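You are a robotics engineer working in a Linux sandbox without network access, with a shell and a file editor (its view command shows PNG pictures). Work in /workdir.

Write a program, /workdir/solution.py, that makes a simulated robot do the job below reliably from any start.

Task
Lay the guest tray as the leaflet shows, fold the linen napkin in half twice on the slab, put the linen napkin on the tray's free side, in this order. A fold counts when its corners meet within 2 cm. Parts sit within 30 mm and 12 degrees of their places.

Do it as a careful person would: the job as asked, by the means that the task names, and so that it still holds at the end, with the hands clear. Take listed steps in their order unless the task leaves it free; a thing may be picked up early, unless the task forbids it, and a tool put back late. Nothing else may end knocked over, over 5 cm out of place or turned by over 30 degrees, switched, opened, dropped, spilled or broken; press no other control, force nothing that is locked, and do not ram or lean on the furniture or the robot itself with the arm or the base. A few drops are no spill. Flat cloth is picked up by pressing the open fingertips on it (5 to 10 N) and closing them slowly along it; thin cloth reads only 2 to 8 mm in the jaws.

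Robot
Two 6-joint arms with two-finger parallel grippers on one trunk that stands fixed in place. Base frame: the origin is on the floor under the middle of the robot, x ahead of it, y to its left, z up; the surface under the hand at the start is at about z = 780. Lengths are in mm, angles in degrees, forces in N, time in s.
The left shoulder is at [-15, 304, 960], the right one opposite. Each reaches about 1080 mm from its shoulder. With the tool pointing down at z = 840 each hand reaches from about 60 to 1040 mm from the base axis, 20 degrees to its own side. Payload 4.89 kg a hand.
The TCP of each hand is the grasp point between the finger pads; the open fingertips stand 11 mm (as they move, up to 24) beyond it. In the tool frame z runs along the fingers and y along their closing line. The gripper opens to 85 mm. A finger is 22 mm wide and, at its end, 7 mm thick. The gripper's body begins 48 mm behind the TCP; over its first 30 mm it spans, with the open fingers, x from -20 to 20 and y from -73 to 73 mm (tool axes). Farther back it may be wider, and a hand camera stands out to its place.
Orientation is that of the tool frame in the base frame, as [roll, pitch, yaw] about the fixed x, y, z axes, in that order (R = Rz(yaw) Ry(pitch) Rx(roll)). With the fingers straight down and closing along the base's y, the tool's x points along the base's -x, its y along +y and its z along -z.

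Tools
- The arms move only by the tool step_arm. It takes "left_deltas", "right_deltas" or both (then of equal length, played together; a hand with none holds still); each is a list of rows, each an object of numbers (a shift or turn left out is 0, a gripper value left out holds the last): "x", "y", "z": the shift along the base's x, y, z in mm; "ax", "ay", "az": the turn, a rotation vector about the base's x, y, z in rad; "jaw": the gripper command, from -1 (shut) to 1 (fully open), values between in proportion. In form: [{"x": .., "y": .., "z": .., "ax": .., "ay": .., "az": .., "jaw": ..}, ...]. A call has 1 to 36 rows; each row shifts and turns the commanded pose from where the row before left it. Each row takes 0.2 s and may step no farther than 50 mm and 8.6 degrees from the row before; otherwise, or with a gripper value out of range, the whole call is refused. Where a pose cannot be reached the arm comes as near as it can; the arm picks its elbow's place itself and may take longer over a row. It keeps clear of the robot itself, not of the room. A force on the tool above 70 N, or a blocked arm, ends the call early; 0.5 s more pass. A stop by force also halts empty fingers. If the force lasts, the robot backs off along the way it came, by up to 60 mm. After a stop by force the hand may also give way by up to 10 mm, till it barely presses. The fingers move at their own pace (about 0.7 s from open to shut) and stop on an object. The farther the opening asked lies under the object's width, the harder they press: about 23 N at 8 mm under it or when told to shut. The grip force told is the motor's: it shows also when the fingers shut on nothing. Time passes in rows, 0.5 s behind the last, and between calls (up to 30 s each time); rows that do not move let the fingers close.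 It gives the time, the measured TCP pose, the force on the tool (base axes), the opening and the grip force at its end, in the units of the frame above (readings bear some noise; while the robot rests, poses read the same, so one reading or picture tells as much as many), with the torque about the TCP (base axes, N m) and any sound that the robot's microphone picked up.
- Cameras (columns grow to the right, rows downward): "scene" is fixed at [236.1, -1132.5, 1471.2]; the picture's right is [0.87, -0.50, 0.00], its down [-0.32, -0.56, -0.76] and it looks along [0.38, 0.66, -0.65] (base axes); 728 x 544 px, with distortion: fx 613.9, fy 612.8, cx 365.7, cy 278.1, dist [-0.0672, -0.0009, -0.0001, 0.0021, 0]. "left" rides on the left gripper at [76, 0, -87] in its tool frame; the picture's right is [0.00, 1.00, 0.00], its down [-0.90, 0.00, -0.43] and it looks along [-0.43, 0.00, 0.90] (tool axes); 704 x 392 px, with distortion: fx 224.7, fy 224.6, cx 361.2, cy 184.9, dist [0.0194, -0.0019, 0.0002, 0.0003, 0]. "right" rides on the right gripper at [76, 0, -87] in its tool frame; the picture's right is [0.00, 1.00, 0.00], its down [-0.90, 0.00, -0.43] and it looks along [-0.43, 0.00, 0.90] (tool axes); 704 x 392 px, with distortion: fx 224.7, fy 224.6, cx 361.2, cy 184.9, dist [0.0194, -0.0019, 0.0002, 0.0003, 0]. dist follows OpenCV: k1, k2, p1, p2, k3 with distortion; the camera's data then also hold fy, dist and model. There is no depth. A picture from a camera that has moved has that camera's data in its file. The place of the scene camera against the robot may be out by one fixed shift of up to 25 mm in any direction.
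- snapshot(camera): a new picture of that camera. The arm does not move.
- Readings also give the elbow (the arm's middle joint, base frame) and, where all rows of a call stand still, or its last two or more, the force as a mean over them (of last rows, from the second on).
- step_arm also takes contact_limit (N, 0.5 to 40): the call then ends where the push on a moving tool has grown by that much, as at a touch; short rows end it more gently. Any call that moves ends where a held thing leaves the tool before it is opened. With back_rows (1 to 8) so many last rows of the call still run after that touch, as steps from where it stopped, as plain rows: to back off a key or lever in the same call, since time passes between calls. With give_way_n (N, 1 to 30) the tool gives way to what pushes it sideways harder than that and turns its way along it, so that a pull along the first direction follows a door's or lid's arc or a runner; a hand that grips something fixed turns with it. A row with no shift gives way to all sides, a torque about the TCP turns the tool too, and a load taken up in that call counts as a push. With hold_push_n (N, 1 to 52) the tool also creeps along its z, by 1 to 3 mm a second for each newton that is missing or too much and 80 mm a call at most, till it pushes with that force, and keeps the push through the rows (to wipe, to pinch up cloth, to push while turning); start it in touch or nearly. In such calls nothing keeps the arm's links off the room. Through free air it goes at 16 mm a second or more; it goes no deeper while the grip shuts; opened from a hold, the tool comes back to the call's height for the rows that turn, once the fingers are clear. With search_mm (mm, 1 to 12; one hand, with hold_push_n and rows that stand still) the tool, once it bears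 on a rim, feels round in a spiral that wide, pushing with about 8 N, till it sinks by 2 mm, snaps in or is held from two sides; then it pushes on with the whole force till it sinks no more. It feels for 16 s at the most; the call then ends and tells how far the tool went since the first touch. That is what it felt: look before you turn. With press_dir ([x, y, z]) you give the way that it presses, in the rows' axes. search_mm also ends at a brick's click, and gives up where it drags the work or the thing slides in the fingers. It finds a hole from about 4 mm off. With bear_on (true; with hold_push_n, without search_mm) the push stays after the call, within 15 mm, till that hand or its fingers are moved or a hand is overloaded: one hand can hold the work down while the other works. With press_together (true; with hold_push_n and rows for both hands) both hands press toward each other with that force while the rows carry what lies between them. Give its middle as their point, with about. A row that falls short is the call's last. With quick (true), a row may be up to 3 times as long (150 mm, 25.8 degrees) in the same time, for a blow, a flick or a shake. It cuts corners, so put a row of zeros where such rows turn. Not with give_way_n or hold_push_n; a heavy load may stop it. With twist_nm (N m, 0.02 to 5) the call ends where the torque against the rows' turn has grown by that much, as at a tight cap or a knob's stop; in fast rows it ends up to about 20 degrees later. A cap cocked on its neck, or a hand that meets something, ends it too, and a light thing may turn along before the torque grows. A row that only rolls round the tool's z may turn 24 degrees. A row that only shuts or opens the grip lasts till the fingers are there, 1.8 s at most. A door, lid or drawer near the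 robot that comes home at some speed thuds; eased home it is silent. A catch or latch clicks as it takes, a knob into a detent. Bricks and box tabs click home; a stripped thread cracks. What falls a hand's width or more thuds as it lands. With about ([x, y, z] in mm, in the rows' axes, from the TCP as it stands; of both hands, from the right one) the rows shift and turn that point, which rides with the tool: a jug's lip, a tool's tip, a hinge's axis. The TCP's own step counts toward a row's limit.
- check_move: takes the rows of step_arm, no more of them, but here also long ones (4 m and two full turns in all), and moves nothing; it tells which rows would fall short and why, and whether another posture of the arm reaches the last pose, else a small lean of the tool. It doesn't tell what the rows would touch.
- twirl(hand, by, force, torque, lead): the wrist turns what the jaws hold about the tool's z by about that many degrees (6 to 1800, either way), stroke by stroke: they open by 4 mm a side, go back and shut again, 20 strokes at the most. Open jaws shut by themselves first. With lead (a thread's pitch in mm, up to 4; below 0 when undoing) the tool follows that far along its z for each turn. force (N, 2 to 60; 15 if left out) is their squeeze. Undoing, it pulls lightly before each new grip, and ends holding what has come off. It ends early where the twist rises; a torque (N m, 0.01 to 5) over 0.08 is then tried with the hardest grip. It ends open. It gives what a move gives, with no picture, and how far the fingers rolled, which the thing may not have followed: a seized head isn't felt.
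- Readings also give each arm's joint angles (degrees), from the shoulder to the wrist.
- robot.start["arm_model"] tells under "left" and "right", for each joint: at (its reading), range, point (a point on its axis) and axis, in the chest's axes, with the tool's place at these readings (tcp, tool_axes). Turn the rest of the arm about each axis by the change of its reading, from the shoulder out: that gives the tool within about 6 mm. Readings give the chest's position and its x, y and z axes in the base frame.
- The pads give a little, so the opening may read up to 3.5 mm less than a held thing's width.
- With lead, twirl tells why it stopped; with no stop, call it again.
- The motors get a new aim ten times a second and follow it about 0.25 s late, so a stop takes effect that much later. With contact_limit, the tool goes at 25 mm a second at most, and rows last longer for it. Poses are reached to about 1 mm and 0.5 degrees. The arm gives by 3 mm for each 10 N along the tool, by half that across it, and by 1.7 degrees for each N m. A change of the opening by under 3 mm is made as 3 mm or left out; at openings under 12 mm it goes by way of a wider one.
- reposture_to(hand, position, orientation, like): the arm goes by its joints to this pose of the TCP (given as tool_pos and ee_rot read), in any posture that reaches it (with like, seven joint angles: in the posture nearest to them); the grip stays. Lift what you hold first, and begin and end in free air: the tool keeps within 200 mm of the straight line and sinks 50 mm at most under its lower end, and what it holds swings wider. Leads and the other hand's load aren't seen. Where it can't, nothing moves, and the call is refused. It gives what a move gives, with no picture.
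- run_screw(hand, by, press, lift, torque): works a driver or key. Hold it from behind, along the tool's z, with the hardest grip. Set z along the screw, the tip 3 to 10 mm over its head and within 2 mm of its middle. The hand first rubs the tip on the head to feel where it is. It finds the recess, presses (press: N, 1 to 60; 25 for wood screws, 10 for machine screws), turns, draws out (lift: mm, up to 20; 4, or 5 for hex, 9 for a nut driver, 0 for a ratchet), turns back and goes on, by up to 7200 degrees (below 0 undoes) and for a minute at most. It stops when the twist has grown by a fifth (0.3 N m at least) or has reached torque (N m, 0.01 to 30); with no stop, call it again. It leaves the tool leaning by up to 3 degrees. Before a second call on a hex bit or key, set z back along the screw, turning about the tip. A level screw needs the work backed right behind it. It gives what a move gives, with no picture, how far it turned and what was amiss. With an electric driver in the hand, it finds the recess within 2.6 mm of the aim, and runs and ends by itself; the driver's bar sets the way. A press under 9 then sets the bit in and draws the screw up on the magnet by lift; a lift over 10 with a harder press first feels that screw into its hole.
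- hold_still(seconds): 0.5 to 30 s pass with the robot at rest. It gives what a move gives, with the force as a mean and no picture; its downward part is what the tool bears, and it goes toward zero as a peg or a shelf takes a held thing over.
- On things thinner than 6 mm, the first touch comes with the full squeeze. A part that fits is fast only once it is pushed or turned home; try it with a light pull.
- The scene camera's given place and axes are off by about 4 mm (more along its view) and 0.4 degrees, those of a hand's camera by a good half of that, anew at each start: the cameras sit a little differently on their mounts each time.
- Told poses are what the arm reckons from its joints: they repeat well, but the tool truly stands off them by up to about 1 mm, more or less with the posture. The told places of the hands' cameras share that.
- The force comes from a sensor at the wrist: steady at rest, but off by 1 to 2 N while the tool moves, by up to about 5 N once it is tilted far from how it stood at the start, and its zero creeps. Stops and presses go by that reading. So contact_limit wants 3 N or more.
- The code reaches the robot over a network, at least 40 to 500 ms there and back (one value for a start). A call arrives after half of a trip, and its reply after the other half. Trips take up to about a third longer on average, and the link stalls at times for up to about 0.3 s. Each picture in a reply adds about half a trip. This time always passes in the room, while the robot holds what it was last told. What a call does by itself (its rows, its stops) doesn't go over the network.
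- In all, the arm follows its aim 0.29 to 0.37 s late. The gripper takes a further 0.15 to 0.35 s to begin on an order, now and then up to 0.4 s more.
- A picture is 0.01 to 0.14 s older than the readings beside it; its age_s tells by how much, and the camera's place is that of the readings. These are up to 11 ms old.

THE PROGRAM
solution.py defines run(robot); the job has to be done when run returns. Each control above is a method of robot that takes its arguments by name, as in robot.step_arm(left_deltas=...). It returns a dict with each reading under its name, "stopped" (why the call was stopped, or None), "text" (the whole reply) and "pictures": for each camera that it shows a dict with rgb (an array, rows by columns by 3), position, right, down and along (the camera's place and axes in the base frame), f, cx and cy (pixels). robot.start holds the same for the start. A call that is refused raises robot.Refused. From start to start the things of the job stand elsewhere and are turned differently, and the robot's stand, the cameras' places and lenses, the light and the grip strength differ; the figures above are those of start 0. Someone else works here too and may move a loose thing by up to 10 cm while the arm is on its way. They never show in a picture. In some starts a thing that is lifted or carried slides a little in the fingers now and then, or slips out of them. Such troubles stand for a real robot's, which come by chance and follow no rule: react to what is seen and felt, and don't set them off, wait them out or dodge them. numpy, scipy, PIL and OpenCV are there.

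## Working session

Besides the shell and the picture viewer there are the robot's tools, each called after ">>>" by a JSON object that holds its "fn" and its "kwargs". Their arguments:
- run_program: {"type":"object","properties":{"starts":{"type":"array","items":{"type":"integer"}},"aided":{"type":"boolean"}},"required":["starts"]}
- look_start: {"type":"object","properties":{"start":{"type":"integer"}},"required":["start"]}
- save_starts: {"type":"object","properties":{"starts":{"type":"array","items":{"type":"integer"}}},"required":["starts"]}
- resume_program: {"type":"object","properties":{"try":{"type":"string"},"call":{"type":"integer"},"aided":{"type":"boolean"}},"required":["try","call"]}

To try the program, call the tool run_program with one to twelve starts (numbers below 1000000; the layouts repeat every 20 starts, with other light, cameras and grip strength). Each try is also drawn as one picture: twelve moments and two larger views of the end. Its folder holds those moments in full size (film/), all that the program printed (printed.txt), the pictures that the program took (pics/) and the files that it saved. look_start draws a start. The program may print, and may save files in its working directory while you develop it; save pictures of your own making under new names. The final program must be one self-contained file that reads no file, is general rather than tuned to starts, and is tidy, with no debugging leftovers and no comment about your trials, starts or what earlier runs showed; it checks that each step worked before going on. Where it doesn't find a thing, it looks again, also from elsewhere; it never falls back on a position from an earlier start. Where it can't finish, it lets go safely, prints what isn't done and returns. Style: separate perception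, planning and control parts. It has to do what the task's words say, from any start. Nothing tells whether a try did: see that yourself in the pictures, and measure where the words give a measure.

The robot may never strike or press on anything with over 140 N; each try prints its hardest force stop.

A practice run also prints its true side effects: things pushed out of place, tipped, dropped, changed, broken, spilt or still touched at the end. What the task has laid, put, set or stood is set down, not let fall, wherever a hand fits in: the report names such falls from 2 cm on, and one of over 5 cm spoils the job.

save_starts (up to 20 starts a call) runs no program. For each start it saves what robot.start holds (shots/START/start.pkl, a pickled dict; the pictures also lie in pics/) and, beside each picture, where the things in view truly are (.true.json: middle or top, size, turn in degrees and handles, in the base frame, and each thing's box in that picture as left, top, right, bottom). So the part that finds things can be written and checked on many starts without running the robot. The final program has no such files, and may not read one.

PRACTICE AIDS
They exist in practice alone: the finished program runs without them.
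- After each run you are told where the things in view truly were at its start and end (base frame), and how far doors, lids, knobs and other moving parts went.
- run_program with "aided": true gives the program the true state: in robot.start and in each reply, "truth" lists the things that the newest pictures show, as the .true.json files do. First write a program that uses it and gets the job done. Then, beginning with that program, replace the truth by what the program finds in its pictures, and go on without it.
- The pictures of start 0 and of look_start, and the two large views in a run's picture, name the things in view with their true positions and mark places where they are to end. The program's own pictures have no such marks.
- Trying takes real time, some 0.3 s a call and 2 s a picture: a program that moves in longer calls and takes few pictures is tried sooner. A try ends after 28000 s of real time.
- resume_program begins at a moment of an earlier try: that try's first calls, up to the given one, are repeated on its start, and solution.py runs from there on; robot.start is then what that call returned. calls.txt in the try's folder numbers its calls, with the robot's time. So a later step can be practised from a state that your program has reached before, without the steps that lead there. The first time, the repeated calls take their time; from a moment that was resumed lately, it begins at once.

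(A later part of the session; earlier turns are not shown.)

```bash
cd /workdir; cat src/d_planning.py src/g_tray.py
```

```text
# ---------------------------------------------------------------- planning: arms and room

SIDES = {"left": 1, "right": -1}
CAMERA = np.array([76.0, 0.0, -87.0])
TRAVEL_LEVEL = SLAB + 120
GRIPPER_BALLS = np.array([
    (0, 0, 8, 17), (0, 22, -22, 22), (0, -22, -22, 22), (0, 45, -50, 22), (0, -45, -50, 22),
    (0, 48, -80, 24), (0, -48, -80, 24), (0, 0, -75, 30), (0, 0, -115, 40), (50, 0, -100, 22),
    (80, 0, -97, 28), (-38, 0, -100, 24), (0, 0, -160, 44), (0, 0, -200, 44), (0, 0, -245, 50)], float)
# Upright cylinders round a thing: offset along its turn, radius, height.
POSTS = {"cup": [(0, 46, 63), (60, 13, 56)], "creamer": [(0, 28, 66), (20, 12, 66)], "saucer": [(0, 76, 20)],
         "tea cake": [(-4, 24, 22), (4, 24, 22)], "rice cake": [(-4, 24, 22), (4, 24, 22)], "napkin": [(0, 120, 50)]}


def other(hand):
    return HANDS[hand == "left"]


def shoulder(hand):
    return np.array([60.0, 420.0 * SIDES[hand], 960.0])


def wrist_and_heading(hand, p):
    wrist = drawn_back(p, 242)[:3]
    out = (wrist - shoulder(hand))[:2]
    return wrist, bearing(out) + SIDES[hand] * np.degrees(np.arcsin(134 / max(length(out), 134)))


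def unwound(hand, p):
    """The same pose, its yaw counted within the range of the last joint."""
    heading = wrist_and_heading(hand, p)[1]
    return np.r_[p[:3], heading + wrap(p[3] - heading), p[4:]]


def arm_shape(hand, p):
    """Balls (x, y, z, radius) that cover the arm, and the slack to the limits of its reach."""
    axes, base = tool_axes(p), shoulder(hand)
    wrist, heading = wrist_and_heading(hand, p)
    ahead, across = at_height(towards([heading, heading + 90]), 0.0)
    offset = np.cross(axes[:, 2], across)
    knee = wrist - 100 * offset / length(offset)
    far, high = (knee - base) @ ahead, knee[2] - base[2]
    span = np.hypot(far, high)
    rise = np.arctan2(high, far) + np.arccos(np.clip((425 ** 2 + span ** 2 - 392 ** 2) / (850 * span), -1, 1))
    elbow, out = base + 425 * (np.cos(rise) * ahead + np.sin(rise) * UP), SIDES[hand] * across
    links = [(base - 138 * out, elbow - 138 * out, 58, 10), (elbow - 7 * out, knee + 127 * out, 48, 10),
             (knee + 127 * out, knee, 46, 4), (knee, wrist, 46, 4)]
    balls = [np.linspace(np.r_[start, radius], np.r_[end, radius], count) for start, end, radius, count in links]
    balls.append(np.c_[p[:3] + GRIPPER_BALLS[:, :3] @ axes.T, GRIPPER_BALLS[:, 3]])
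    return np.vstack(balls), min(805 - span, span - 172, 3 * (170 - abs(heading - p[3])))


def slack(hand, p):
    return arm_shape(hand, p)[1]


def gripper_points(p, opening):
    tip, half = finger_reach(opening), opening / 2
    quarter = [(11, half, tip), (11, half + 7, tip), (11, half + 13, tip - 20), (15, half + 22, tip - 32),
               (19, half + 30, tip - 42), (19, 71, -70), (19, 71, -92), (19, 0, -48)]
    points = [(sx * x, sy * y, z) for x, y, z in quarter for sx in (-1, 1) for sy in (-1, 1)]
    return p[:3] + np.array(points + list(product((-55, 60, 100), (-21, 21), (-80, -118)))) @ tool_axes(p).T


def clearance(points, things):
    """How far each point keeps from the things."""
    room = np.full(points.shape[:-1], 300.0)
    for thing in things:
        u, v = np.moveaxis(thing.local(points[..., :2]), -1, 0)
        z = points[..., 2] - thing.foot
        if thing.kind == "leaflet":
            solids = [(abs(u) - 212, z - 267, 0.47 * z - 0.88 * v, v - 300)]
        elif thing.kind == "tray":
            solids = [(abs(u) - 216, abs(v) - 152, z - 23, np.minimum(170 - abs(u), 132 - abs(v)))]
        elif thing.kind == "surroundings":
            solids = [(565 - u, z - 320), (u + 745, z - 110), (560 - v, z - 110)]
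        else:
            solids = [(np.hypot(u - offset, v) - radius, z - top) for offset, radius, top in POSTS[thing.kind]]
        room = np.min([room] + [np.max(solid, 0) for solid in solids], 0)
    return room


def room_at(poses, things, opening):
    """The least of the hands' clearance, the arms' slack and the gap between the arms."""
    rooms, shapes = [], []
    for hand, p in poses.items():
        balls, spare = arm_shape(hand, p)
        links = np.vstack([balls[:-len(GRIPPER_BALLS)], balls[-3:]])
        rooms += [spare, clearance(gripper_points(p, opening), things).min(),
                  (np.minimum(clearance(links[:, :3], things), links[:, 2] - SLAB) - links[:, 3]).min()]
        shapes.append(balls)
    if len(shapes) == 2:
        a, b = shapes
        rooms.append((length(a[:, None, :3] - b[:, :3]) - a[:, 3:] - b[:, 3]).min())
    return min(rooms)


def in_steps(paths, step, turn):
    """Paths of equally many poses, cut into rows that are short enough for all hands."""
    paths = np.array(paths)
    legs = np.diff(paths, axis=1)
    counts = np.maximum(length(legs[..., :3]) / step, length(legs[..., 3:]) / turn).max(0)
    rows = [np.linspace(paths[:, i], paths[:, i + 1], max(2, 1 + int(np.ceil(count))))[1:]
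            for i, count in enumerate(counts) if count > 1e-6 or i == len(counts) - 1]
    return np.concatenate([paths[None, :, 0]] + rows).swapaxes(0, 1)


def room_along(paths, things, opening):
    """The least room on the way, after its first pose."""
    rows = in_steps(list(paths.values()), 60, 25).swapaxes(0, 1)[1:]
    return min(room_at(dict(zip(paths, row)), things, opening) for row in rows)


def transit(starts, goals, things, opening):
    """Ways for both empty hands: up, across and down, with a bend where the straight way is barred."""
    best, best_room = None, -np.inf
    for back, up, aside in ((0, 0, 0), (80, 0, 0), (-80, 60, 0), (0, 60, 120), (160, 60, 0), (80, 160, 0)):
        paths = {}
        for hand in HANDS:
            if hand not in goals:
                paths[hand] = [starts[hand]] * 5
                continue
            first, last = (at_level(p, max(p[2], TRAVEL_LEVEL)) for p in (starts[hand], goals[hand]))
            middle = shifted((first + last) / 2, (-back, aside * SIDES[hand], up))
            paths[hand] = [starts[hand], first, middle, last, goals[hand]]
        room = room_along({hand: path[1:4] for hand, path in paths.items()}, things, opening)
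        if room > best_room:
            best, best_room = {hand: paths[hand][1:] for hand in goals}, room
        if room > 4:
            break
    return best, best_room


def within_reach(hand, pose_for, xy):
    """The first of ever more leaning poses that the arm reaches."""
    out = towards(bearing(xy - shoulder(hand)[:2]))
    poses = [pose_for(lean * out) for lean in (0, 8, -8, 16, -16, 24, 32, 40, 48)]
    return max(poses, key=lambda p: min(slack(hand, p), 12))


def viewpoint(hand, xy, distance, ahead=0.13, yaw=0.0):
    """A pose from which the hand's camera shows a point on the slab clear of the fingers."""
    def pose_for(lean):
        p = pose(xy, SLAB, yaw, lean)
        return shifted(p, -tool_axes(p) @ (CAMERA + distance * np.array([-ahead, 0, 1])))
    return within_reach(hand, pose_for, xy)


def resting_pose(hand):
    return pose((420, 540 * SIDES[hand]), SLAB + 330)


# ---------------------------------------------------------------- planning: the parts

TRAY_FLOOR = SLAB + 3
# The leaflet's steps: the part, its place on the tray (to the right, to the back) and its turn.
LEAFLET = {"cup 1": ((-97, 85), 180), "cup 2": ((31, 85), 180), "creamer": ((126, 89), -90),
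           "saucer": ((88, -53), 0), "tea cake": ((88, -53), 0), "rice cake": ((88, -53), 0)}
STANDS_ON = {"tea cake": "saucer", "rice cake": "tea cake"}
FREE_SIDE = (-85, -48)
# How far a part that stands on another has its foot above that one's.
BEARS = {"saucer": 6, "tea cake": 22}


@dataclass
class Grip:
    """How a part is held: poses in its own frame with their costs, and the jaws' openings."""
    holds: list
    wide: float
    loose: float
    thickness: tuple
    radius: float
    slide: float = 0.0


def saucer_hold(side, flip):
    rim = pose(75 * towards(side), 19, side + flip, -50 * towards(side))
    return shifted(drawn_back(rim, 11), -5 * at_height(np.cos(np.radians(50)) * towards(side), -np.sin(np.radians(50))))


CAKE_GRIP = Grip([(pose((0, 0), 28, yaw), 0 if yaw % 180 else 12) for yaw in (90, -90, 0, 180)], 58, 52, (28, 46), 38)
GRIPS = {
    "cup": Grip([(pose(42 * towards(side), 65, side + flip, roll * towards(side + 90) - 7 * towards(side)),
                  abs(roll) / 4 + 5 * (abs(side) < 90))
                 for side in (180, 150, -150, 120, -120, 90, -90, 60, -60) for flip in (90, -90) for roll in (0, 22, -22)],
                28, 20, (3, 13), 72),
    "creamer": Grip([(pose((0, 0), 48, yaw + flip), abs(yaw) / 20) for yaw in range(-50, 51, 10) for flip in (0, 180)],
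                    72, 64, (44, 60), 40),
    "saucer": Grip([(saucer_hold(side, flip), 0) for side in range(0, 360, 30) for flip in (90, -90)],
                   22, 22, (2.5, 13), 76, slide=22),
    "tea cake": CAKE_GRIP,
    "rice cake": CAKE_GRIP,
}


def held_pose(hand, thing, hold):
    lean = thing.point(*hold[4:]) - thing.xy
    return unwound(hand, pose(thing.point(*hold[:2]), thing.foot + hold[2], thing.turn + hold[3], lean))


def route(start, goal, level, radius, things):
    """The corners of a short way for a round thing whose foot passes at that level, and its room."""
    tall = [t for t in things if t.kind in POSTS and clearance(at_height(t.xy, level - 6), [t]) < 0]
    nodes = np.vstack([start, goal] + [t.xy + (POSTS[t.kind][0][1] + radius + margin) * towards(np.arange(0, 360, 45))
                                       for t in tall for margin in (25, 65)])
    marks = np.linspace(*np.broadcast_arrays(nodes[:, None], nodes), 24)
    room = clearance(at_height(marks, level), tall + [t for t in things if t.kind in ("leaflet", "surroundings")]) - radius
    cost = (length(nodes[:, None] - nodes) + 20) * (1 + (np.clip(22 - room, 0, None) / 5) ** 2).mean(0)
    after, way = shortest_path(cost, indices=1, return_predecessors=True)[1], [0]
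    while way[-1] != 1:
        way.append(after[way[-1]])
    return nodes[way], room[:, way[:-1], way[1:]].min() - min(room[0, 0, 0], room[0, 1, 1], 0)


def ways_to_hold(thing, goal, things):
    """Hands and holds that have room both at the thing and at its goal, best first."""
    grip, options = GRIPS[thing.kind], []
    turns = thing.turn + np.array([0, 30, -30, 60, -60]) if thing.kind == "saucer" else [goal.turn]
    for hand, (hold, cost) in product(HANDS, grip.holds):
        first = held_pose(hand, thing, hold)
        first_room = min(room_at({hand: first}, things, grip.wide), slack(hand, raised(first, 60)))
        for turn in turns if first_room > 0 else ():
            last = held_pose(hand, replace(goal, turn=turn), hold)
            rooms = np.minimum([first_room, room_at({hand: last}, things, grip.loose)], 16)
            twist = abs(last[3] - first[3]) + abs(first[3]) + abs(last[3])
            if rooms.min() > 0:
                options.append((rooms.min() + rooms.mean() - cost - twist / 40, hand, hold, first, last))
    return [option[1:] for option in sorted(options, key=lambda option: -option[0])]


def plan_carry(thing, goal, things):
    """The hand, and its poses from the grasp, by a low way round the others, to the release."""
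    grip = GRIPS[thing.kind]
    things = [t for t in things if t.kind not in BEARS or min(length(t.xy - thing.xy), length(t.xy - goal.xy)) > 45]
    options = ways_to_hold(thing, goal, things)
    for level in (max(SLAB + 40, goal.foot + 17, thing.foot + 17), SLAB + 85):
        corners, room = route(thing.xy, goal.xy, level, grip.radius, things)
        marks = np.r_[0, np.cumsum(length(np.diff(corners, axis=0)) + 1)]
        for hand, hold, first, last in options[:8] if room >= 0 else ():
            turn = last[3] - first[3]
            shares = np.linspace(0, 1, 2 + int(max(marks[-1] / 28, abs(turn) / 6.5)))
            xy = np.stack([np.interp(shares * marks[-1], marks, axis) for axis in corners.T], -1)
            way = [held_pose(hand, Thing(thing.kind, p, thing.turn + share * turn, level), hold)
                   for p, share in zip(xy, shares)]
            if room_along({hand: [first] + way}, things, grip.loose) > 0:
                return hand, [first] + way + [last]
    raise Failure(f"no room to take the {thing.kind} to its place")


# ---------------------------------------------------------------- the job: laying the tray

CONVINCING = {"tray": 0.5, "leaflet": 0.4, "cup": 0.55, "creamer": 0.42, "saucer": 0.5, "tea cake": 0.4, "rice cake": 0.4}
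SYMMETRY = {"cup": 360, "creamer": 360, "saucer": 1, "tea cake": 180, "rice cake": 180}
# Where the camera looks for things, from the middle of the tray.
SEARCH_SPOTS = ([(40, 280), (230, -180), (-40, -360)], [(0, 0), (260, 220), (-110, 400), (380, -330)])


class Table:
    """What stands where on the slab, kept up to date by looking."""

    def __init__(self, arms):
        self.arms, self.known, self.overviews = arms, {}, {}

    @property
    def tray(self):
        return self.known["tray"]

    def things(self, but=None):
        return [thing for name, thing in self.known.items() if name != but]

    def look_at(self, xy, distance, hand=None, **manner):
        hand = hand or ("left" if xy[1] > -30 else "right")
        self.arms.travel({hand: viewpoint(hand, np.asarray(xy, float), distance, **manner)}, self.things())
        return self.arms.look(hand)

    def find_tray(self):
        spots = [self.tray.xy] if "tray" in self.known else []
        for spot in spots + [np.array(p) for p in ((500, -310), (500, 0), (500, -620), (750, -310), (500, 310))]:
            for rough in find([self.look_at(spot, 540, ahead=0.22)], "tray", spot, (160, 220))[:1]:
                self.known["tray"] = rough
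                if rough.score > 0.25 and self.confirm_tray():
                    return
        raise Failure("the tray is not to be seen")

    def confirm_tray(self):
        tray = refine([self.look_at(self.tray.xy, 420, ahead=0.2)], self.tray)
        if tray.score > 0.35 and length(tray.xy - self.tray.xy) < 25:
            self.known["tray"], self.known["surroundings"] = tray, replace(tray, kind="surroundings")
        return self.tray is tray

    def find_leaflet(self):
        for aside in (20, 180, -140):
            self.arms.travel({"right": pose(self.tray.xy + (90, aside), SLAB + 340, 0, (45, 0))}, self.things())
            found = find([self.arms.look("right")], "leaflet", self.tray.xy + (320, aside + 30), (110, 160))
            if found and found[0].score > CONVINCING["leaflet"]:
                self.known["leaflet"] = found[0]
                return

    def on_tray(self, xy, margin=0.0):
        return (abs(self.tray.local(xy)) < np.array([216, 152]) + margin).all(-1)

    def is_slab(self, xy):
        """Whether points lie on the stretch of slab round the tray, where the job's things can be."""
        bounds = [thing for thing in self.things() if thing.kind in ("leaflet", "surroundings")]
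        return (clearance(at_height(xy, SLAB + 10), bounds) > 8) & (xy[..., 0] > self.tray.xy[0] - 260)

    def foot_at(self, xy, name):
        """The height of what a part at this point stands on."""
        feet = [thing.foot + BEARS[thing.kind] for thing in self.things(name)
                if "cake" in name and thing.kind in BEARS and length(thing.xy - xy) < 35]
        return max(feet + [TRAY_FLOOR if self.on_tray(xy) else SLAB])

    def is_taken(self, thing, name):
        """Whether another known thing stands where this one was seen."""
        others = [t for t in self.things(name) if t.kind in POSTS and not ("cake" in name and t.kind in BEARS)]
        return clearance(at_height(thing.xy, SLAB + 10), others) < 5

    def candidates(self, view, name, middle, extent, foot):
        kind = name.rstrip(" 12")
        feet = (SLAB, TRAY_FLOOR) if kind == "saucer" else (foot,)
        found = [thing for foot in feet for thing in find([view], kind, middle, extent, foot, self.is_slab)]
        found = [refine([view], replace(thing, foot=self.foot_at(thing.xy, name))) for thing in found
                 if kind != "saucer" or self.on_tray(thing.xy) == (thing.foot > SLAB)]
        return sorted((thing for thing in found if not self.is_taken(thing, name)), key=lambda thing: -thing.score)

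    def examine(self, name, guess):
        """Look closely for a part where it is thought to be; True if it is there or near."""
        for _ in range(2):
            view = self.look_at(guess.xy, 230 + guess.foot - SLAB)
            found = self.candidates(view, name, guess.xy, 125, guess.foot)
            if not found or found[0].score < 0.7 * CONVINCING[guess.kind]:
                return False
            off, guess = length(found[0].xy - guess.xy), found[0]
            if off < 35:
                break
        if guess.score < CONVINCING[guess.kind]:
            return False
        if guess.kind == "cup":
            guess.turn = handle_turn(view, guess)[0]
        self.known[name] = guess
        return True

    def overview(self, spot):
        key = tuple(np.round(spot))
        if key not in self.overviews:
            self.overviews[key] = self.look_at(spot, 430, ahead=0.2)
        return self.overviews[key]

    def search(self, name, *spots):
        """Look over the slab from more and more places until the thing is found."""
        self.known.pop(name, None)
        for group in [spots] + [self.tray.xy + offsets for offsets in SEARCH_SPOTS]:
            if name == "napkin":
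                found = [napkin_silhouette(self.overview(spot), spot, 300, allowed=self.is_slab) for spot in group]
                if any(found):
                    self.known[name] = Thing(name, max(filter(None, found), key=lambda seen: seen.area).centre)
                    return
                continue
            found = [thing for spot in group for thing in self.candidates(self.overview(spot), name, spot, (200, 260), SLAB)]
            for thing in sorted(found, key=lambda thing: -thing.score)[:3]:
                if thing.score > 0.7 * CONVINCING[thing.kind] and self.examine(name, thing):
                    return
        raise Failure(f"the {name} is not to be seen")

    def locate(self, name, *spots):
        self.overviews.clear()
        if not any(self.examine(name, replace(self.known[name], xy=spot, foot=self.foot_at(spot, name))) for spot in spots):
            self.search(name, *spots)

    def calibrate(self, hand, thing):
        """See a thing from two opposite sides: half the difference is the camera's offset on its mount."""
        first, second = (refine([self.look_at(thing.xy, 240, hand, yaw=yaw * SIDES[hand])], thing) for yaw in (90, -90))
        if min(first.score, second.score) > 0.5:
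            self.arms.camera_offsets[hand] += at_height(second.xy - first.xy, 0.0) / 2 @ tool_axes(self.arms.pose(hand))
        return replace(thing, xy=(first.xy + second.xy) / 2)

    def survey(self):
        self.find_tray()
        self.find_leaflet()
        self.search("napkin")
        self.search("saucer")
        for hand in HANDS:
            self.known["saucer"] = self.calibrate(hand, self.known["saucer"])
        for name in ("cup 1", "cup 2", "creamer", "tea cake", "rice cake"):
            self.search(name)
        cups = sorted((self.known["cup 1"], self.known["cup 2"]), key=lambda cup: self.tray.local(cup.xy)[0])
        self.known["cup 1"], self.known["cup 2"] = cups


def goal_of(table, name):
    """Where the leaflet wants a part; the cakes go on the middle of what bears them."""
    place, turn = LEAFLET[name]
    xy = table.known[STANDS_ON[name]].xy if name in STANDS_ON else table.tray.point(*place)
    return Thing(table.known[name].kind, xy, table.tray.turn + turn, table.foot_at(xy, name))


def is_laid(table, name, distance, angle):
    thing, goal = table.known[name], goal_of(table, name)
    return length(thing.xy - goal.xy) < distance and abs(wrap(thing.turn - goal.turn, SYMMETRY[thing.kind])) < angle


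def carry_part(arms, table, name):
    """One try at taking a part to its place. Returns the points near which it should now be."""
    thing, goal, things = table.known[name], goal_of(table, name), table.things(name)
    grip = GRIPS[thing.kind]
    hand, (grasp, *way, release) = plan_carry(thing, goal, things)
    arms.travel({hand: raised(drawn_back(grasp, grip.slide), 58)}, table.things(), grip.wide)
    seen = refine([arms.look(hand)], thing)
    if seen.score < 0.25 or length(seen.xy - thing.xy) > 10:
        return [thing.xy]
    grasp, way[0] = (shifted(p, at_height(seen.xy - thing.xy, 0.0)) for p in (grasp, way[0]))

    def is_held():
        return grip.thickness[0] < arms.opening(hand) < grip.thickness[1]

    def let_go(opening):
        arms.grip([hand], opening)
        arms.withdraw([hand], grip.slide)

    if arms.move({hand: [drawn_back(grasp, grip.slide), grasp]}, step=5, contact_limit=6):
        arms.grip([hand], 0)
    if not is_held() or abs(arms.opening(hand) - grip.wide) < 4:
        let_go(grip.wide)
        return [thing.xy]
    arms.move({hand: way}, step=32)
    if not is_held():
        lost = arms.pose(hand)[:2] + thing.xy - grasp[:2]
        let_go(grip.wide)
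        return [lost, thing.xy]
    if arms.move({hand: [way[-1], raised(release, 12)]}, step=5, contact_limit=5):
        arms.move({hand: [raised(release, -8)]}, step=2, contact_limit=4)
    let_go(grip.loose)
    return [goal.xy]


def lay_part(arms, table, name):
    for attempt in range(7):
        if is_laid(table, name, *((12, 6) if attempt < 3 else (22, 10))):
            return
        if not table.confirm_tray():
            table.find_tray()
        table.locate(name, *carry_part(arms, table, name))
    if not is_laid(table, name, 28, 12):
        raise Failure(f"the {name} is not in its place")
```

```bash
cd /workdir; cat dev/variants.py dev/wrap.py dev/seq.py dev/ev.py; ls runs | tail -30; cat tmp/t8.py
```

```text
VARIANTS = [dict(INSET=i, MODE=m, IRON=r, CARRY_STYLE=c, DRAG1=d) for i, m, r, c, d in [
    (32, 'cone', 0, 'across', 150), (25, 'cone', 0, 'radial', 150), (32, 'cone', 1, 'across', 150), (25, 'cone', 1, 'radial', 110),
    (32, 'two', 1, 'across', 150), (25, 'two', 1, 'radial', 110), (32, 'two', 0, 'across', 150), (25, 'pre', 0, 'across', 150),
    (32, 'pre', 1, 'radial', 110), (25, 'pre', 1, 'across', 150), (32, 'cone', 0, 'across', 110), (25, 'two', 1, 'across', 150)]]
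FAST = True


def _survey(s):
    T = s.arms.readings['truth']; cups = []
    for t in T:
        k = {v: k for k, v in _NAME.items()}.get(t['name']) or ('napkin' if 'napkin' in t['name'] else None)
        if not k or k == 'leaflet': continue
        c, y = np.array(t['centre'][:2]), t.get('yaw', 0)
        if k == 'cup': cups.append(Thing(k, c - 13.5 * towards(y), y))
        else: s.known[k] = Thing(k, c, y - 90 * (k == 'creamer') - 180 * (k == 'tray' and y > 0))
    s.known['cup 1'], s.known['cup 2'] = sorted(cups, key=lambda c: -c.xy[1])
    s.known['surroundings'] = replace(s.tray, kind='surroundings')
    s.find_leaflet()
    for h in HANDS: s.known['saucer'] = s.calibrate(h, s.known['saucer'])
    for k in ('cup 2', 'creamer', 'tea cake', 'rice cake'): LEAFLET.pop(k)
if FAST: Table.survey = _survey


def _fold_again(s):
    box, half = s.measure(); arms = s.arms
    outward = box.turn + 90 * np.sign(wrap(s.last.heading - box.turn)); o = towards(outward)
    if IRON:
        spots = sorted([box.xy + (half[1] - 9) * o + k * 86 * towards(outward + 90) for k in (1, -1)], key=lambda p: -p[1])
        d = best_drape([Drape({h: (*p, outward) for h, p in zip(HANDS, spots)}, outward + 180, box.xy + 60 * o, outward, 50, 0, opening=70)], s.things)
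        L('iron', d is not None)
        if d:
            arms.travel(d.poses(d.middle, SLAB + 70, 0), s.things, 0)
            arms.move({h: [p] for h, p in d.poses(d.middle, SLAB + 8, 0).items()}, step=20)
            arms.smooth({h: np.zeros(2) for h in HANDS}, 70, 9); arms.withdraw(HANDS, 30); L('  ironed', _nap())
            box, half = s.look(box.xy, 380).rectangle()
            outward = box.turn + 90 * np.sign(wrap(s.last.heading - box.turn)); o = towards(outward)
    if MODE == 'two':
        g = [(*(box.xy + k * (half[1] - 14) * o), outward) for k in (1, -1)]
        ds = two_handed(*g, [outward + 90, outward - 90], s.bench, 95, 110)
        d = best_drape([replace(x, opening=82, splay=13, pitch=15) for x in ds], s.things)
        if d:
            ok = s.perform(d, force=9)
            spine = [h for h, v in d.grips.items() if np.allclose(v[:2], g[0][:2])][0]
            s.last = replace(d, end=d.poses(d.end, SLAB, 1)[spine][:2] + 25 * towards(d.heading))
            return ok
        L('no room for two')
    d = plan_second_fold(box, half, s.last.heading, s.bench, s.things)
    if d and MODE == 'pre':
        h = list(d.grips)[0]; xy = box.xy - (half[1] - 14) * o; yaw = d.grips[h][2]
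        arms.travel({h: tip_pose(xy, SLAB + 70, yaw, opening=82)}, s.things, 82)
        arms.move({h: [tip_pose(xy, SLAB + 6, yaw, opening=82)]}, step=20)
        arms.pinch([h], 82, 9); arms.grip([h], 50); arms.withdraw([h], 40); L('  precreased', _nap())
    return d and s.perform(d, force=9)
Napkin.fold_again = _fold_again


# ================= development wrapper (never in the final file)
import pickle, os, time, traceback
np.set_printoptions(precision=1, suppress=True, linewidth=250)
_log = open('log.txt', 'w', buffering=1); _S = {'n': 0, 'truth': [], 'clock': 0, 'tag': '', 'ev': []}
def L(*a): print(f"[{_S['clock']:.0f}]", *a, file=_log)
def _nap():
    n = [t for t in _S['truth'] if t['name'] == 'linen napkin']
    return np.array(n[0]['own_corners']).round().astype(int).tolist() if n else None
class _Robot:
    def __init__(s, r): s.r = r; s.start = r.start; s.Refused = r.Refused; s.last = r.start
    def _seen(s, r):
        _S['clock'] = r.get('clock', _S['clock']); _S['truth'] = r.get('truth') or _S['truth']; return r
    def step_arm(s, **k):
        r = s._seen(s.r.step_arm(**k)); s.last = r
        hs = [h for h in HANDS if h + '_deltas' in k]
        _S['ev'].append((_S['clock'], _S['tag'], {h: (r[h + '_tool_pos'], r[h + '_ee_rot'], r[h + '_width']) for h in hs}, _nap()))
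        if 'hold_push_n' in k: L('      push', len(k[hs[0] + '_deltas']), [(r[h + '_width'], round(r[h + '_ft_force'][2], 1), round(float(np.array(r[h + '_torque']) @ Rotation.from_euler('xyz', r[h + '_ee_rot'], degrees=True).as_matrix()[:, 0]), 3)) for h in hs])
        if r['stopped'] and 'as was asked' not in r['stopped']: L('STOPPED', r['stopped'][:150])
        for l in r['text'].split('\n'):
            if 'short by' in l or 'sound' in l.lower() or 'microphone' in l: L('TEXT', l[:200])
        return r
    def snapshot(s, camera):
        r = s._seen(s.r.snapshot(camera=camera)); _S['n'] += 1
        pickle.dump((r['pictures'][camera], r.get('truth'), {k: v for k, v in s.last.items() if k.startswith(camera)}), open(f"p{_S['n']:03d}_{camera}_{_S['tag'].replace(' ', '_')}.pkl", 'wb'))
        return r
def _hook(owner, name, before=None, after=None, tag=None):
    f = owner[name] if isinstance(owner, dict) else getattr(owner, name)
    def g(*a, **k):
        old = _S['tag']
        if tag: _S['tag'] = tag(*a) if callable(tag) else tag
        if before: before(*a, **k)
        try: r = f(*a, **k)
        finally: _S['tag'] = old
        if after: after(r, *a, **k)
        return r
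    owner.__setitem__(name, g) if isinstance(owner, dict) else setattr(owner, name, g)
_NAME = {'tray': 'guest tray', 'cup': 'teacup', 'creamer': 'creamer', 'saucer': 'tea saucer', 'tea cake': 'wrapped tea cake', 'rice cake': 'wrapped rice cake', 'leaflet': 'leaflet'}
def _err(f):
    out = []
    for t in _S['truth']:
        if t['name'] != _NAME.get(f.kind): continue
        c = np.array(t['centre'][:2]); y = t['yaw']
        if f.kind == 'cup': c = c - 13.5 * towards(y)
        if f.kind == 'creamer': y -= 90
        if f.kind == 'leaflet': c = c - 96 * towards(y + 90)
        out.append((length(c - f.xy), f"err {f.xy - c} {wrap(f.turn - y, 360 if f.kind in ('cup', 'creamer') else 180):.0f} tilt {t.get('tilt')}"))
    return f'{f.xy} {f.turn:.0f} s{f.score:.2f} ' + (min(out)[1] if out else '')
G = globals()
_hook(Table, 'examine', after=lambda r, s, n, g: L('examine', n, r, _err(s.known[n]) if r else g.xy))
_hook(Table, 'confirm_tray', after=lambda r, s: L('tray', r, _err(s.tray)), tag='tray')
_hook(Table, 'find_leaflet', after=lambda r, s: L('leaflet', _err(s.known['leaflet']) if 'leaflet' in s.known else None), tag='leaflet')
_hook(Table, 'search', before=lambda s, n, *a: L('search', n), tag='search')
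_hook(G, 'refine', after=lambda r, v, t: L('  pre', _err(r), 'moved', length(r.xy - t.xy).round(1)) if _S['tag'].startswith('carry') else None)
_hook(Table, 'calibrate', after=lambda r, s, h, t: L('calibrated', h, s.arms.camera_offsets[h], _err(r)))
_hook(G, 'plan_carry', after=lambda r, *a: L('  plan', r[0], r[1][0], r[1][-1], len(r[1])))
_hook(G, 'carry_part', before=lambda a, t, n: L('carry', n), tag=lambda a, t, n: 'carry ' + n)
_hook(G, 'lay_part', tag=lambda a, t, n: n, after=lambda r, a, t, n: L('LAID', n, t.tray.local(t.known[n].xy), round(wrap(t.known[n].turn - t.tray.turn))))
_hook(G, 'transit', after=lambda r, *a: L('  transit room', round(r[1]), {h: p[-1] for h, p in r[0].items()}) if r[1] < 4 else None)
def _moved(r, s, paths, *a, **k):
    e = max(length(s.pose(h)[:3] - p[-1][:3]) for h, p in paths.items())
    if 'contact_limit' in k: L('    guarded', r, [(s.pose(h)[:3] - p[-1][:3]).round(1).tolist() for h, p in paths.items()], [s.opening(h) for h in paths])
    elif e > 3: L('    off', round(e, 1), r, {h: (s.pose(h) - p[-1]).round(1).tolist() for h, p in paths.items()})
_hook(Arms, 'move', after=_moved)
_hook(Arms, 'pinch', after=lambda r, s, hs, *a: L('  pinch', [s.opening(h) for h in hs], _nap()))
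_hook(Napkin, 'release', before=lambda s, d, ok: L('  laid', ok, [s.arms.opening(h) for h in d.grips], _nap()), after=lambda r, s, d, ok: L('  free', _nap()))
def _drape(s, d, **k):
    L('DRAPE', _S['tag'], {h: np.array(g).round().tolist() for h, g in d.grips.items()}, 'tail', round(d.tail), 'end', d.end, 'head', round(d.heading), 'hang', round(d.hang), 'room', np.array(d.merit(s.things)))
    _S['ev'].append((_S['clock'], 'DRAPE', _S['n'], _S['tag'], d.__dict__.copy()))
_hook(Napkin, 'perform', before=_drape)
def _looked(r, s, *a, **k):
    try: b, h = r.rectangle(); x = f'rect {b.xy} {b.turn:.1f} {2 * h} gaps {r.gaps(corners_of(b, h))}'
    except Exception: x = ''
    L('  seen', _S['n'], f'area {r.area / 265 ** 2:.2f}', r.whole, x, _nap())
_hook(Napkin, 'look', after=_looked)
for _n in ('spread', 'fold_once', 'fold_again', 'serve'): _hook(Napkin, _n, tag=_n, after=lambda r, s, n=_n: L('DONE', n, r, _nap()))
_run = run
def run(robot):
    start = os.path.basename(os.getcwd())
    for i in range(1000):
        try: os.close(os.open(f'/workdir/tmp/v/{i}', os.O_CREAT | os.O_EXCL)); break
        except (FileExistsError): pass
        except OSError: i = 0; break
    v = VARIANTS[i % len(VARIANTS)]; G.update(v); L('variant', i, v, start)
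    try: _run(_Robot(robot))
    except Exception: L(traceback.format_exc()); print('crash', traceback.format_exc()[-300:])
    pickle.dump(_S['ev'], open('events.pkl', 'wb')); L('END cpu', round(time.process_time()))
# python dev/seq.py batch starts... -> rows of napkin pictures with planned grips
import sys,re; sys.path.insert(0,'/workdir/dev')
from pt import *
batch=sys.argv[1]; rows=[]; H=210; sc=float(sys.argv[2])
for s in sys.argv[3:]:
    d=f'/workdir/runs/{batch}_start{s}'; ev=pickle.load(open(d+'/events.pkl','rb')); ims=[]
    dr=[e for e in ev if e[1]=='DRAPE']
    fs=sorted(glob.glob(d+'/p[0-9]*.pkl'))
    for n,tag,D in [(e[2],e[3],e[4]) for e in dr]+[(len(fs),'end',None)]:
        v,T=load(fs[n-1]); nap=[t for t in T if t['name']=='linen napkin']
        c=np.array(nap[0]['centre'][:2]) if nap else np.array([550,100])
        sil=napkin_silhouette(v,c,260)
        im=draw(v,c,H,sc,None,T,f'{s} {tag}')
        px=lambda p:(int((c[1]+H-p[1])/sc),int((c[0]+H-p[0])/sc))
        for h,g in (D['grips'].items() if D else ()):
            g=np.array(g); u=towards(g[2]+90)*D['opening']/2
            cv2.line(im,px(g[:2]-u),px(g[:2]+u),(255,0,0),2)
        ims.append(im)
    rows.append(ims)
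n=max(map(len,rows))
sheet([im for r in rows for im in r+[r[0]*0]*(n-len(r))],n)
import sys,pickle,numpy as np
np.set_printoptions(precision=0,suppress=True,linewidth=250)
d=sys.argv[1]; tag=sys.argv[2]
for e in pickle.load(open(f'/workdir/runs/{d}/events.pkl','rb')):
    if e[1]=='DRAPE':
        if e[3]==tag: print('DRAPE',{k:v for k,v in e[4].items()})
    elif e[1]==tag: print(round(e[0],1),{h[0]:(np.round(v[0]).astype(int).tolist(),np.round(v[1]).astype(int).tolist(),v[2]) for h,v in e[2].items()},e[3])
042_start46
042_start47
042_start48
042_start49
042_start50
042_start51
043_start40
043_start41
043_start42
043_start43
043_start44
043_start45
043_start46
043_start47
043_start48
043_start49
043_start50
043_start51
044_start40
044_start41
044_start42
044_start43
044_start44
044_start45
044_start46
044_start47
044_start48
044_start49
044_start50
044_start51
exec(open('dev/pt.py').read())
ims=[]
for s in (43,45,48,49,50,40,44):
    f=sorted(glob.glob(f'runs/044_start{s}/p*_saucer.pkl')); f=[x for x in f if 'carry' not in x][0]
    v,T=load(f); t=truth(T,'saucer')[0]; r=refine([v],Thing('saucer',t.xy,0,783.)); print(s,err(r,[t]))
    ims.append(np.clip(draw(v,t.xy,110,1.0,text=str(s)).astype(int)*2,0,255).astype(np.uint8))
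sheet(ims,7)
```

```bash
cd /workdir; grep -n "def pinch" -A22 dev/base1.py dev/fold.py | head -70; cat dev/pt.py; grep -h "push\|pinch" runs/044_start40/log.txt | head -40 | cut -c1-150
```

```text
dev/base1.py:81:def pinch(b, grips, w=30, f=7):
dev/base1.py-82-    hs = list(grips)
dev/base1.py-83-    b.move({h: [atz(b.cmd[h], max(b.cmd[h][2], 880)), atz(grips[h], 880), atz(grips[h], 780 + ext(w) + 6)] for h in hs}, jaws={h: w for h in hs}, step=[40, 40, 20])
dev/base1.py-84-    for h in hs:
dev/base1.py-85-        ws = [w] * 4 + list(np.arange(w - 5, 10, -5)) + [0] * 3
dev/base1.py-86-        b.last = b.r.step_arm(**{h + '_deltas': [{'jaw': jaw(x)} for x in ws]}, hold_push_n=f)
dev/base1.py-87-        b.cmd[h] = b.meas(h)
dev/base1.py-88-        b.st(h, 'pinched')
dev/base1.py-89-HS = ('left', 'right')
dev/base1.py-90-def pair(mid, z, span, rel, turn=0, lean=(0, 0)):
dev/base1.py-91-    return {h: P(np.array(mid[:2]) + s * span / 2 * d2(90 + turn), z, rel[h] + turn, lean) for h, s in (('left', 1), ('right', -1))}
dev/base1.py-92-def both(b, *poses, **k): return b.move({h: [p[h] for p in poses] for h in HS}, **k)
dev/base1.py-93-def spread(b, pts, dirs, centre, w=40, inset=15, shake=False):
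dev/base1.py-94-    g = {h: np.array(pts[h][:2], float) + d2(dirs[h]) * inset for h in HS}
dev/base1.py-95-    turn = wrap(ang(g['left'] - g['right']) - 90); span = np.linalg.norm(g['left'] - g['right']); mid = (g['left'] + g['right']) / 2
dev/base1.py-96-    rel = {h: wrap(dirs[h] + 90 - turn / 2, 180) - turn / 2 for h in HS}
dev/base1.py-97-    side = np.sign((d2(dirs['left']) + d2(dirs['right'])) @ d2(turn))
dev/base1.py-98-    print('spread turn', turn, 'span', span, rel, 'side', side)
dev/base1.py-99-    pinch(b, pair(mid, 0, span, rel, turn), w)
dev/base1.py-100-    span = min(span, 200)
dev/base1.py-101-    top = np.array(centre) + [side * 110, 0]
dev/base1.py-102-    both(b, pair(mid, 900, span, rel, turn), *[pair(mid + (top - mid) * t, 900 + 180 * min(1, 2 * t), span, rel, turn * (1 - t)) for t in np.linspace(.2, 1, 5)], step=30)
dev/base1.py-103-    nst(b, 'lifted'); f0 = {h: b.F(h) for h in HS}
--
dev/base1.py:125:def pinch2(b, grips, w=40, f=7):
dev/base1.py-126-    hs = list(grips)
dev/base1.py-127-    b.move({h: [atz(b.cmd[h], max(b.cmd[h][2], 880)), atz(grips[h], 880), atz(grips[h], 780 + ext(w) + 5)] for h in hs}, jaws={h: w for h in hs}, step=[40, 40, 20])
dev/base1.py-128-    ws = [w] * 2 + list(np.arange(w - 7, 11, -7)) + [0] * 2
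dev/base1.py-129-    b.last = b.r.step_arm(**{h + '_deltas': [{'jaw': jaw(x)} for x in ws] for h in hs}, hold_push_n=f)
dev/base1.py-130-    print([l for l in b.last['text'].split('\n') if not l.startswith(('left', 'right', 'chest'))], [b.last[h + '_width'] for h in hs])
dev/base1.py-131-    for h in hs: b.cmd[h] = b.meas(h)
dev/base1.py-132-    b.grip(**{h: 0 for h in hs})
dev/base1.py-133-    for h in hs: b.st(h, 'pinched')
dev/base1.py-134-def drape(p, u, high, reach, lean=40, end=10):
dev/base1.py-135-    """poses from pinch p: up, then forward along u and down"""
dev/base1.py-136-    out = []
dev/base1.py-137-    for s, z, l in ((-0.0, high, 0), (30, high - 2, 0.1), (reach * 0.5, high * 0.6, 0.5), (reach * 0.85, end + 15, 0.9), (reach, end, 1)):
dev/base1.py-138-        q = p.copy(); a = np.radians(lean * l)
dev/base1.py-139-        q[4:] = -u * lean * l; q[:2] += u * (s + 24 * np.sin(a)); q[2] = 781 + z + 24 * np.cos(a)
dev/base1.py-140-        out.append(q)
dev/base1.py-141-    return out
dev/base1.py-142-def touch(b, h, p, z0=786, f=3):
dev/base1.py-143-    b.go(h, atz(b.cmd[h], max(b.cmd[h][2], 850)), atz(p, 850), atz(p, z0 + 24), w=0)
dev/base1.py-144-    b.go(h, atz(p, 798), step=1.0, contact_limit=f)
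dev/base1.py-145-    b.st(h, 'touch')
dev/base1.py-146-import os
dev/base1.py-147-def variant():
--
dev/base1.py:165:def pinch3(b, grips, w=40, f=7):
dev/base1.py-166-    hs = list(grips)
dev/base1.py-167-    b.move({h: [atz(b.cmd[h], max(b.cmd[h][2], 860)), atz(grips[h], 860), atz(grips[h], 780 + ext(w) + 4)] for h in hs}, jaws={h: w for h in hs}, step=[40, 40, 20])
dev/base1.py-168-    ws = [w] * 5 + list(np.arange(w - 6, 11, -6)) + [0] * 5
dev/base1.py-169-    b.last = b.r.step_arm(**{h + '_deltas': [{'jaw': jaw(x)} for x in ws] for h in hs}, hold_push_n=f)
dev/base1.py-170-    for h in hs: b.cmd[h] = b.meas(h)
dev/base1.py-171-    b.move({h: [up(b.cmd[h], 1)] * 4 for h in hs}, jaws={h: 0 for h in hs})
dev/base1.py-172-    print('pinched', [(b.last[h + '_width'], b.last[h + '_grip_force']) for h in hs])
dev/base1.py-173-def iron2(b, spots, inside=45, w=70, f=5):
dev/base1.py-174-    g = {h: P(np.array(c) - d2(a) * inside, 808, b.cmd[h][3] + wrap(a + 90 - b.cmd[h][3], 180)) for h, (c, a) in spots.items()}
dev/base1.py-175-    b.move({h: [atz(b.cmd[h], max(b.cmd[h][2], 850)), atz(p, 850), p] for h, p in g.items()}, jaws={h: 0 for h in g})
dev/base1.py-176-    b.last = b.r.step_arm(**{h + '_deltas': [{}] * 4 + [{'jaw': jaw(x)} for x in np.arange(14, w + 1, 7)] + [{}] * 4 for h in g}, hold_push_n=f)
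dev/base1.py-177-    for h in g: b.cmd[h] = b.meas(h)
dev/base1.py-178-    b.move({h: [atz(b.cmd[h], 850)] for h in g}); nst(b, 'ironed')
dev/base1.py-179-def arc2(p0, p1, n=10, rise=0.8):
dev/base1.py-180-    r = np.linalg.norm(p1[:2] - p0[:2]) / 2; out = []
dev/base1.py-181-    for t in np.linspace(0, np.pi, n + 1)[1:]:
dev/base1.py-182-        p = p0 + (p1 - p0) * (1 - np.cos(t)) / 2; p[2] += rise * r * np.sin(t); out.append(p)
dev/base1.py-183-    return out
dev/base1.py-184-def close(b, c, tag, h='left', height=230):
dev/base1.py-185-    o = 'right' if h == 'left' else 'left'
dev/base1.py-186-    b.move({o: [atz(b.cmd[o], 950), P((400, -250 if o == 'right' else 550), 1000)], h: [atz(b.cmd[h], 950), b.over(c, height, 0, 0.2)]}, jaws={h: 85})
import pickle,glob,time,sys
exec(open('/workdir/src/a_common.py').read()+open('/workdir/src/b_perception.py').read()+open('/workdir/src/c_cloth_view.py').read())
np.set_printoptions(precision=1,suppress=True,linewidth=220)
NAME={'tray':'guest tray','cup':'teacup','creamer':'creamer','saucer':'tea saucer','tea cake':'wrapped tea cake','rice cake':'wrapped rice cake','leaflet':'leaflet'}
def load(f):
    p,T,r=pickle.load(open(f,'rb'))[:3]; h='left' if 'left_tool_pos' in r else 'right'
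    R=Rotation.from_euler('xyz',r[h+'_ee_rot'],degrees=True).as_matrix(); z=R[:,2]
    lean=np.degrees(np.arccos(np.clip(-z[2],-1,1)))*z[:2]/max(length(z[:2]),1e-9)
    yaw=-bearing((tool_axes(pose((0,0),0,0,lean)).T@R)[:,0])
    return View(p,np.r_[r[h+'_tool_pos'],yaw,lean],r[h+'_width']),T
def truth(T,kind):
    out=[]
    for t in T:
        if t['name']!=NAME[kind]: continue
        c=np.array(t['centre'][:2]); y=t['yaw']
        if kind=='cup': c=c-13.5*towards(y)
        if kind=='creamer': y-=90
        if kind=='leaflet': c=c-96*towards(y+90)
        out.append(Thing(kind,c,y,t['foot_top_z'][0]))
    return out
def err(f,ts):
    if not ts: return f'{f.xy} ? s{f.score:.2f}'
    t=min(ts,key=lambda t:length(t.xy-f.xy)); a=wrap(f.turn-t.turn,360 if f.kind in('cup','creamer') else 180)
    return f'({f.xy[0]-t.xy[0]:.0f},{f.xy[1]-t.xy[1]:.0f}|{a:.0f})s{f.score:.2f}'
def draw(v,c,H,sc,sil=None,T=None,text='',marks=()):
    g=np.arange(-H,H,sc); X=at_height(c+np.stack(np.meshgrid(-g,-g,indexing='ij'),-1),782.)
    im=np.ascontiguousarray(cv2.remap(v.picture['rgb'],v.pixels(X),None,cv2.INTER_CUBIC)[:,:,::-1])
    px=lambda p:(int((c[1]+H-p[1])/sc),int((c[0]+H-p[0])/sc))
    if sil is not None:
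        for p in sil.border[::3]: cv2.circle(im,px(p),0,(255,80,0))
        for t in sil.tips(): cv2.line(im,px(t.xy),px(t.xy+12*towards(t.inward)),(0,255,255))
    for t in T or []:
        for i,k in enumerate(t.get('own_corners',[]) if t['name']=='linen napkin' else []):
            cv2.circle(im,px(k),3,(0,0,255),1); cv2.putText(im,f'{i}:{int(k[2]-780)}',px(k),0,0.35,(255,0,255))
    for m in marks: cv2.drawMarker(im,px(m),(255,255,255),cv2.MARKER_CROSS,8)
    cv2.putText(im,text,(3,12),0,0.4,(0,255,255)); return im
def sheet(ims,cols,f='/workdir/tmp/a.png'):
    while len(ims)%cols: ims.append(ims[0]*0)
    cv2.imwrite(f,np.vstack([np.hstack(ims[i:i+cols]) for i in range(0,len(ims),cols)]))
[87]       push 5 [(40.8, 8.2, -0.118)]
[88]       push 2 [(40.8, 5.9, -0.101)]
[91]       push 8 [(2.0, 5.9, -0.103)]
[93]   pinch [2.0] [[561, -821, 781], [521, -915, 781], [526, -821, 831], [577, -735, 781]]
[113]       push 14 [(50.0, 5.2, -0.095)]
[130]       push 5 [(40.5, 8.2, 0.045), (40.1, 6.0, -0.048)]
[134]       push 8 [(1.7, 6.5, 0.007), (2.0, 6.9, -0.008)]
[136]   pinch [2.0, 1.7] [[564, 6, 781], [642, -118, 780], [707, 89, 780], [478, 184, 785]]
[155]       push 14 [(50.0, 2.9, -0.044), (49.6, 1.6, -0.032)]
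[179]       push 5 [(40.8, 7.1, 0.182), (40.8, 6.7, -0.018)]
[181]       push 2 [(40.8, 6.9, 0.173), (40.8, 6.4, -0.029)]
[182]       push 2 [(40.8, 6.6, 0.184), (40.8, 7.1, -0.14)]
[183]       push 2 [(40.8, 7.0, -0.036), (40.8, 7.4, -0.168)]
[191]       push 8 [(5.1, 8.6, 0.192), (4.8, 6.7, -0.253)]
[193]   pinch [4.8, 4.8] [[526, -54, 781], [752, -53, 781], [773, 213, 781], [525, 223, 782]]
```

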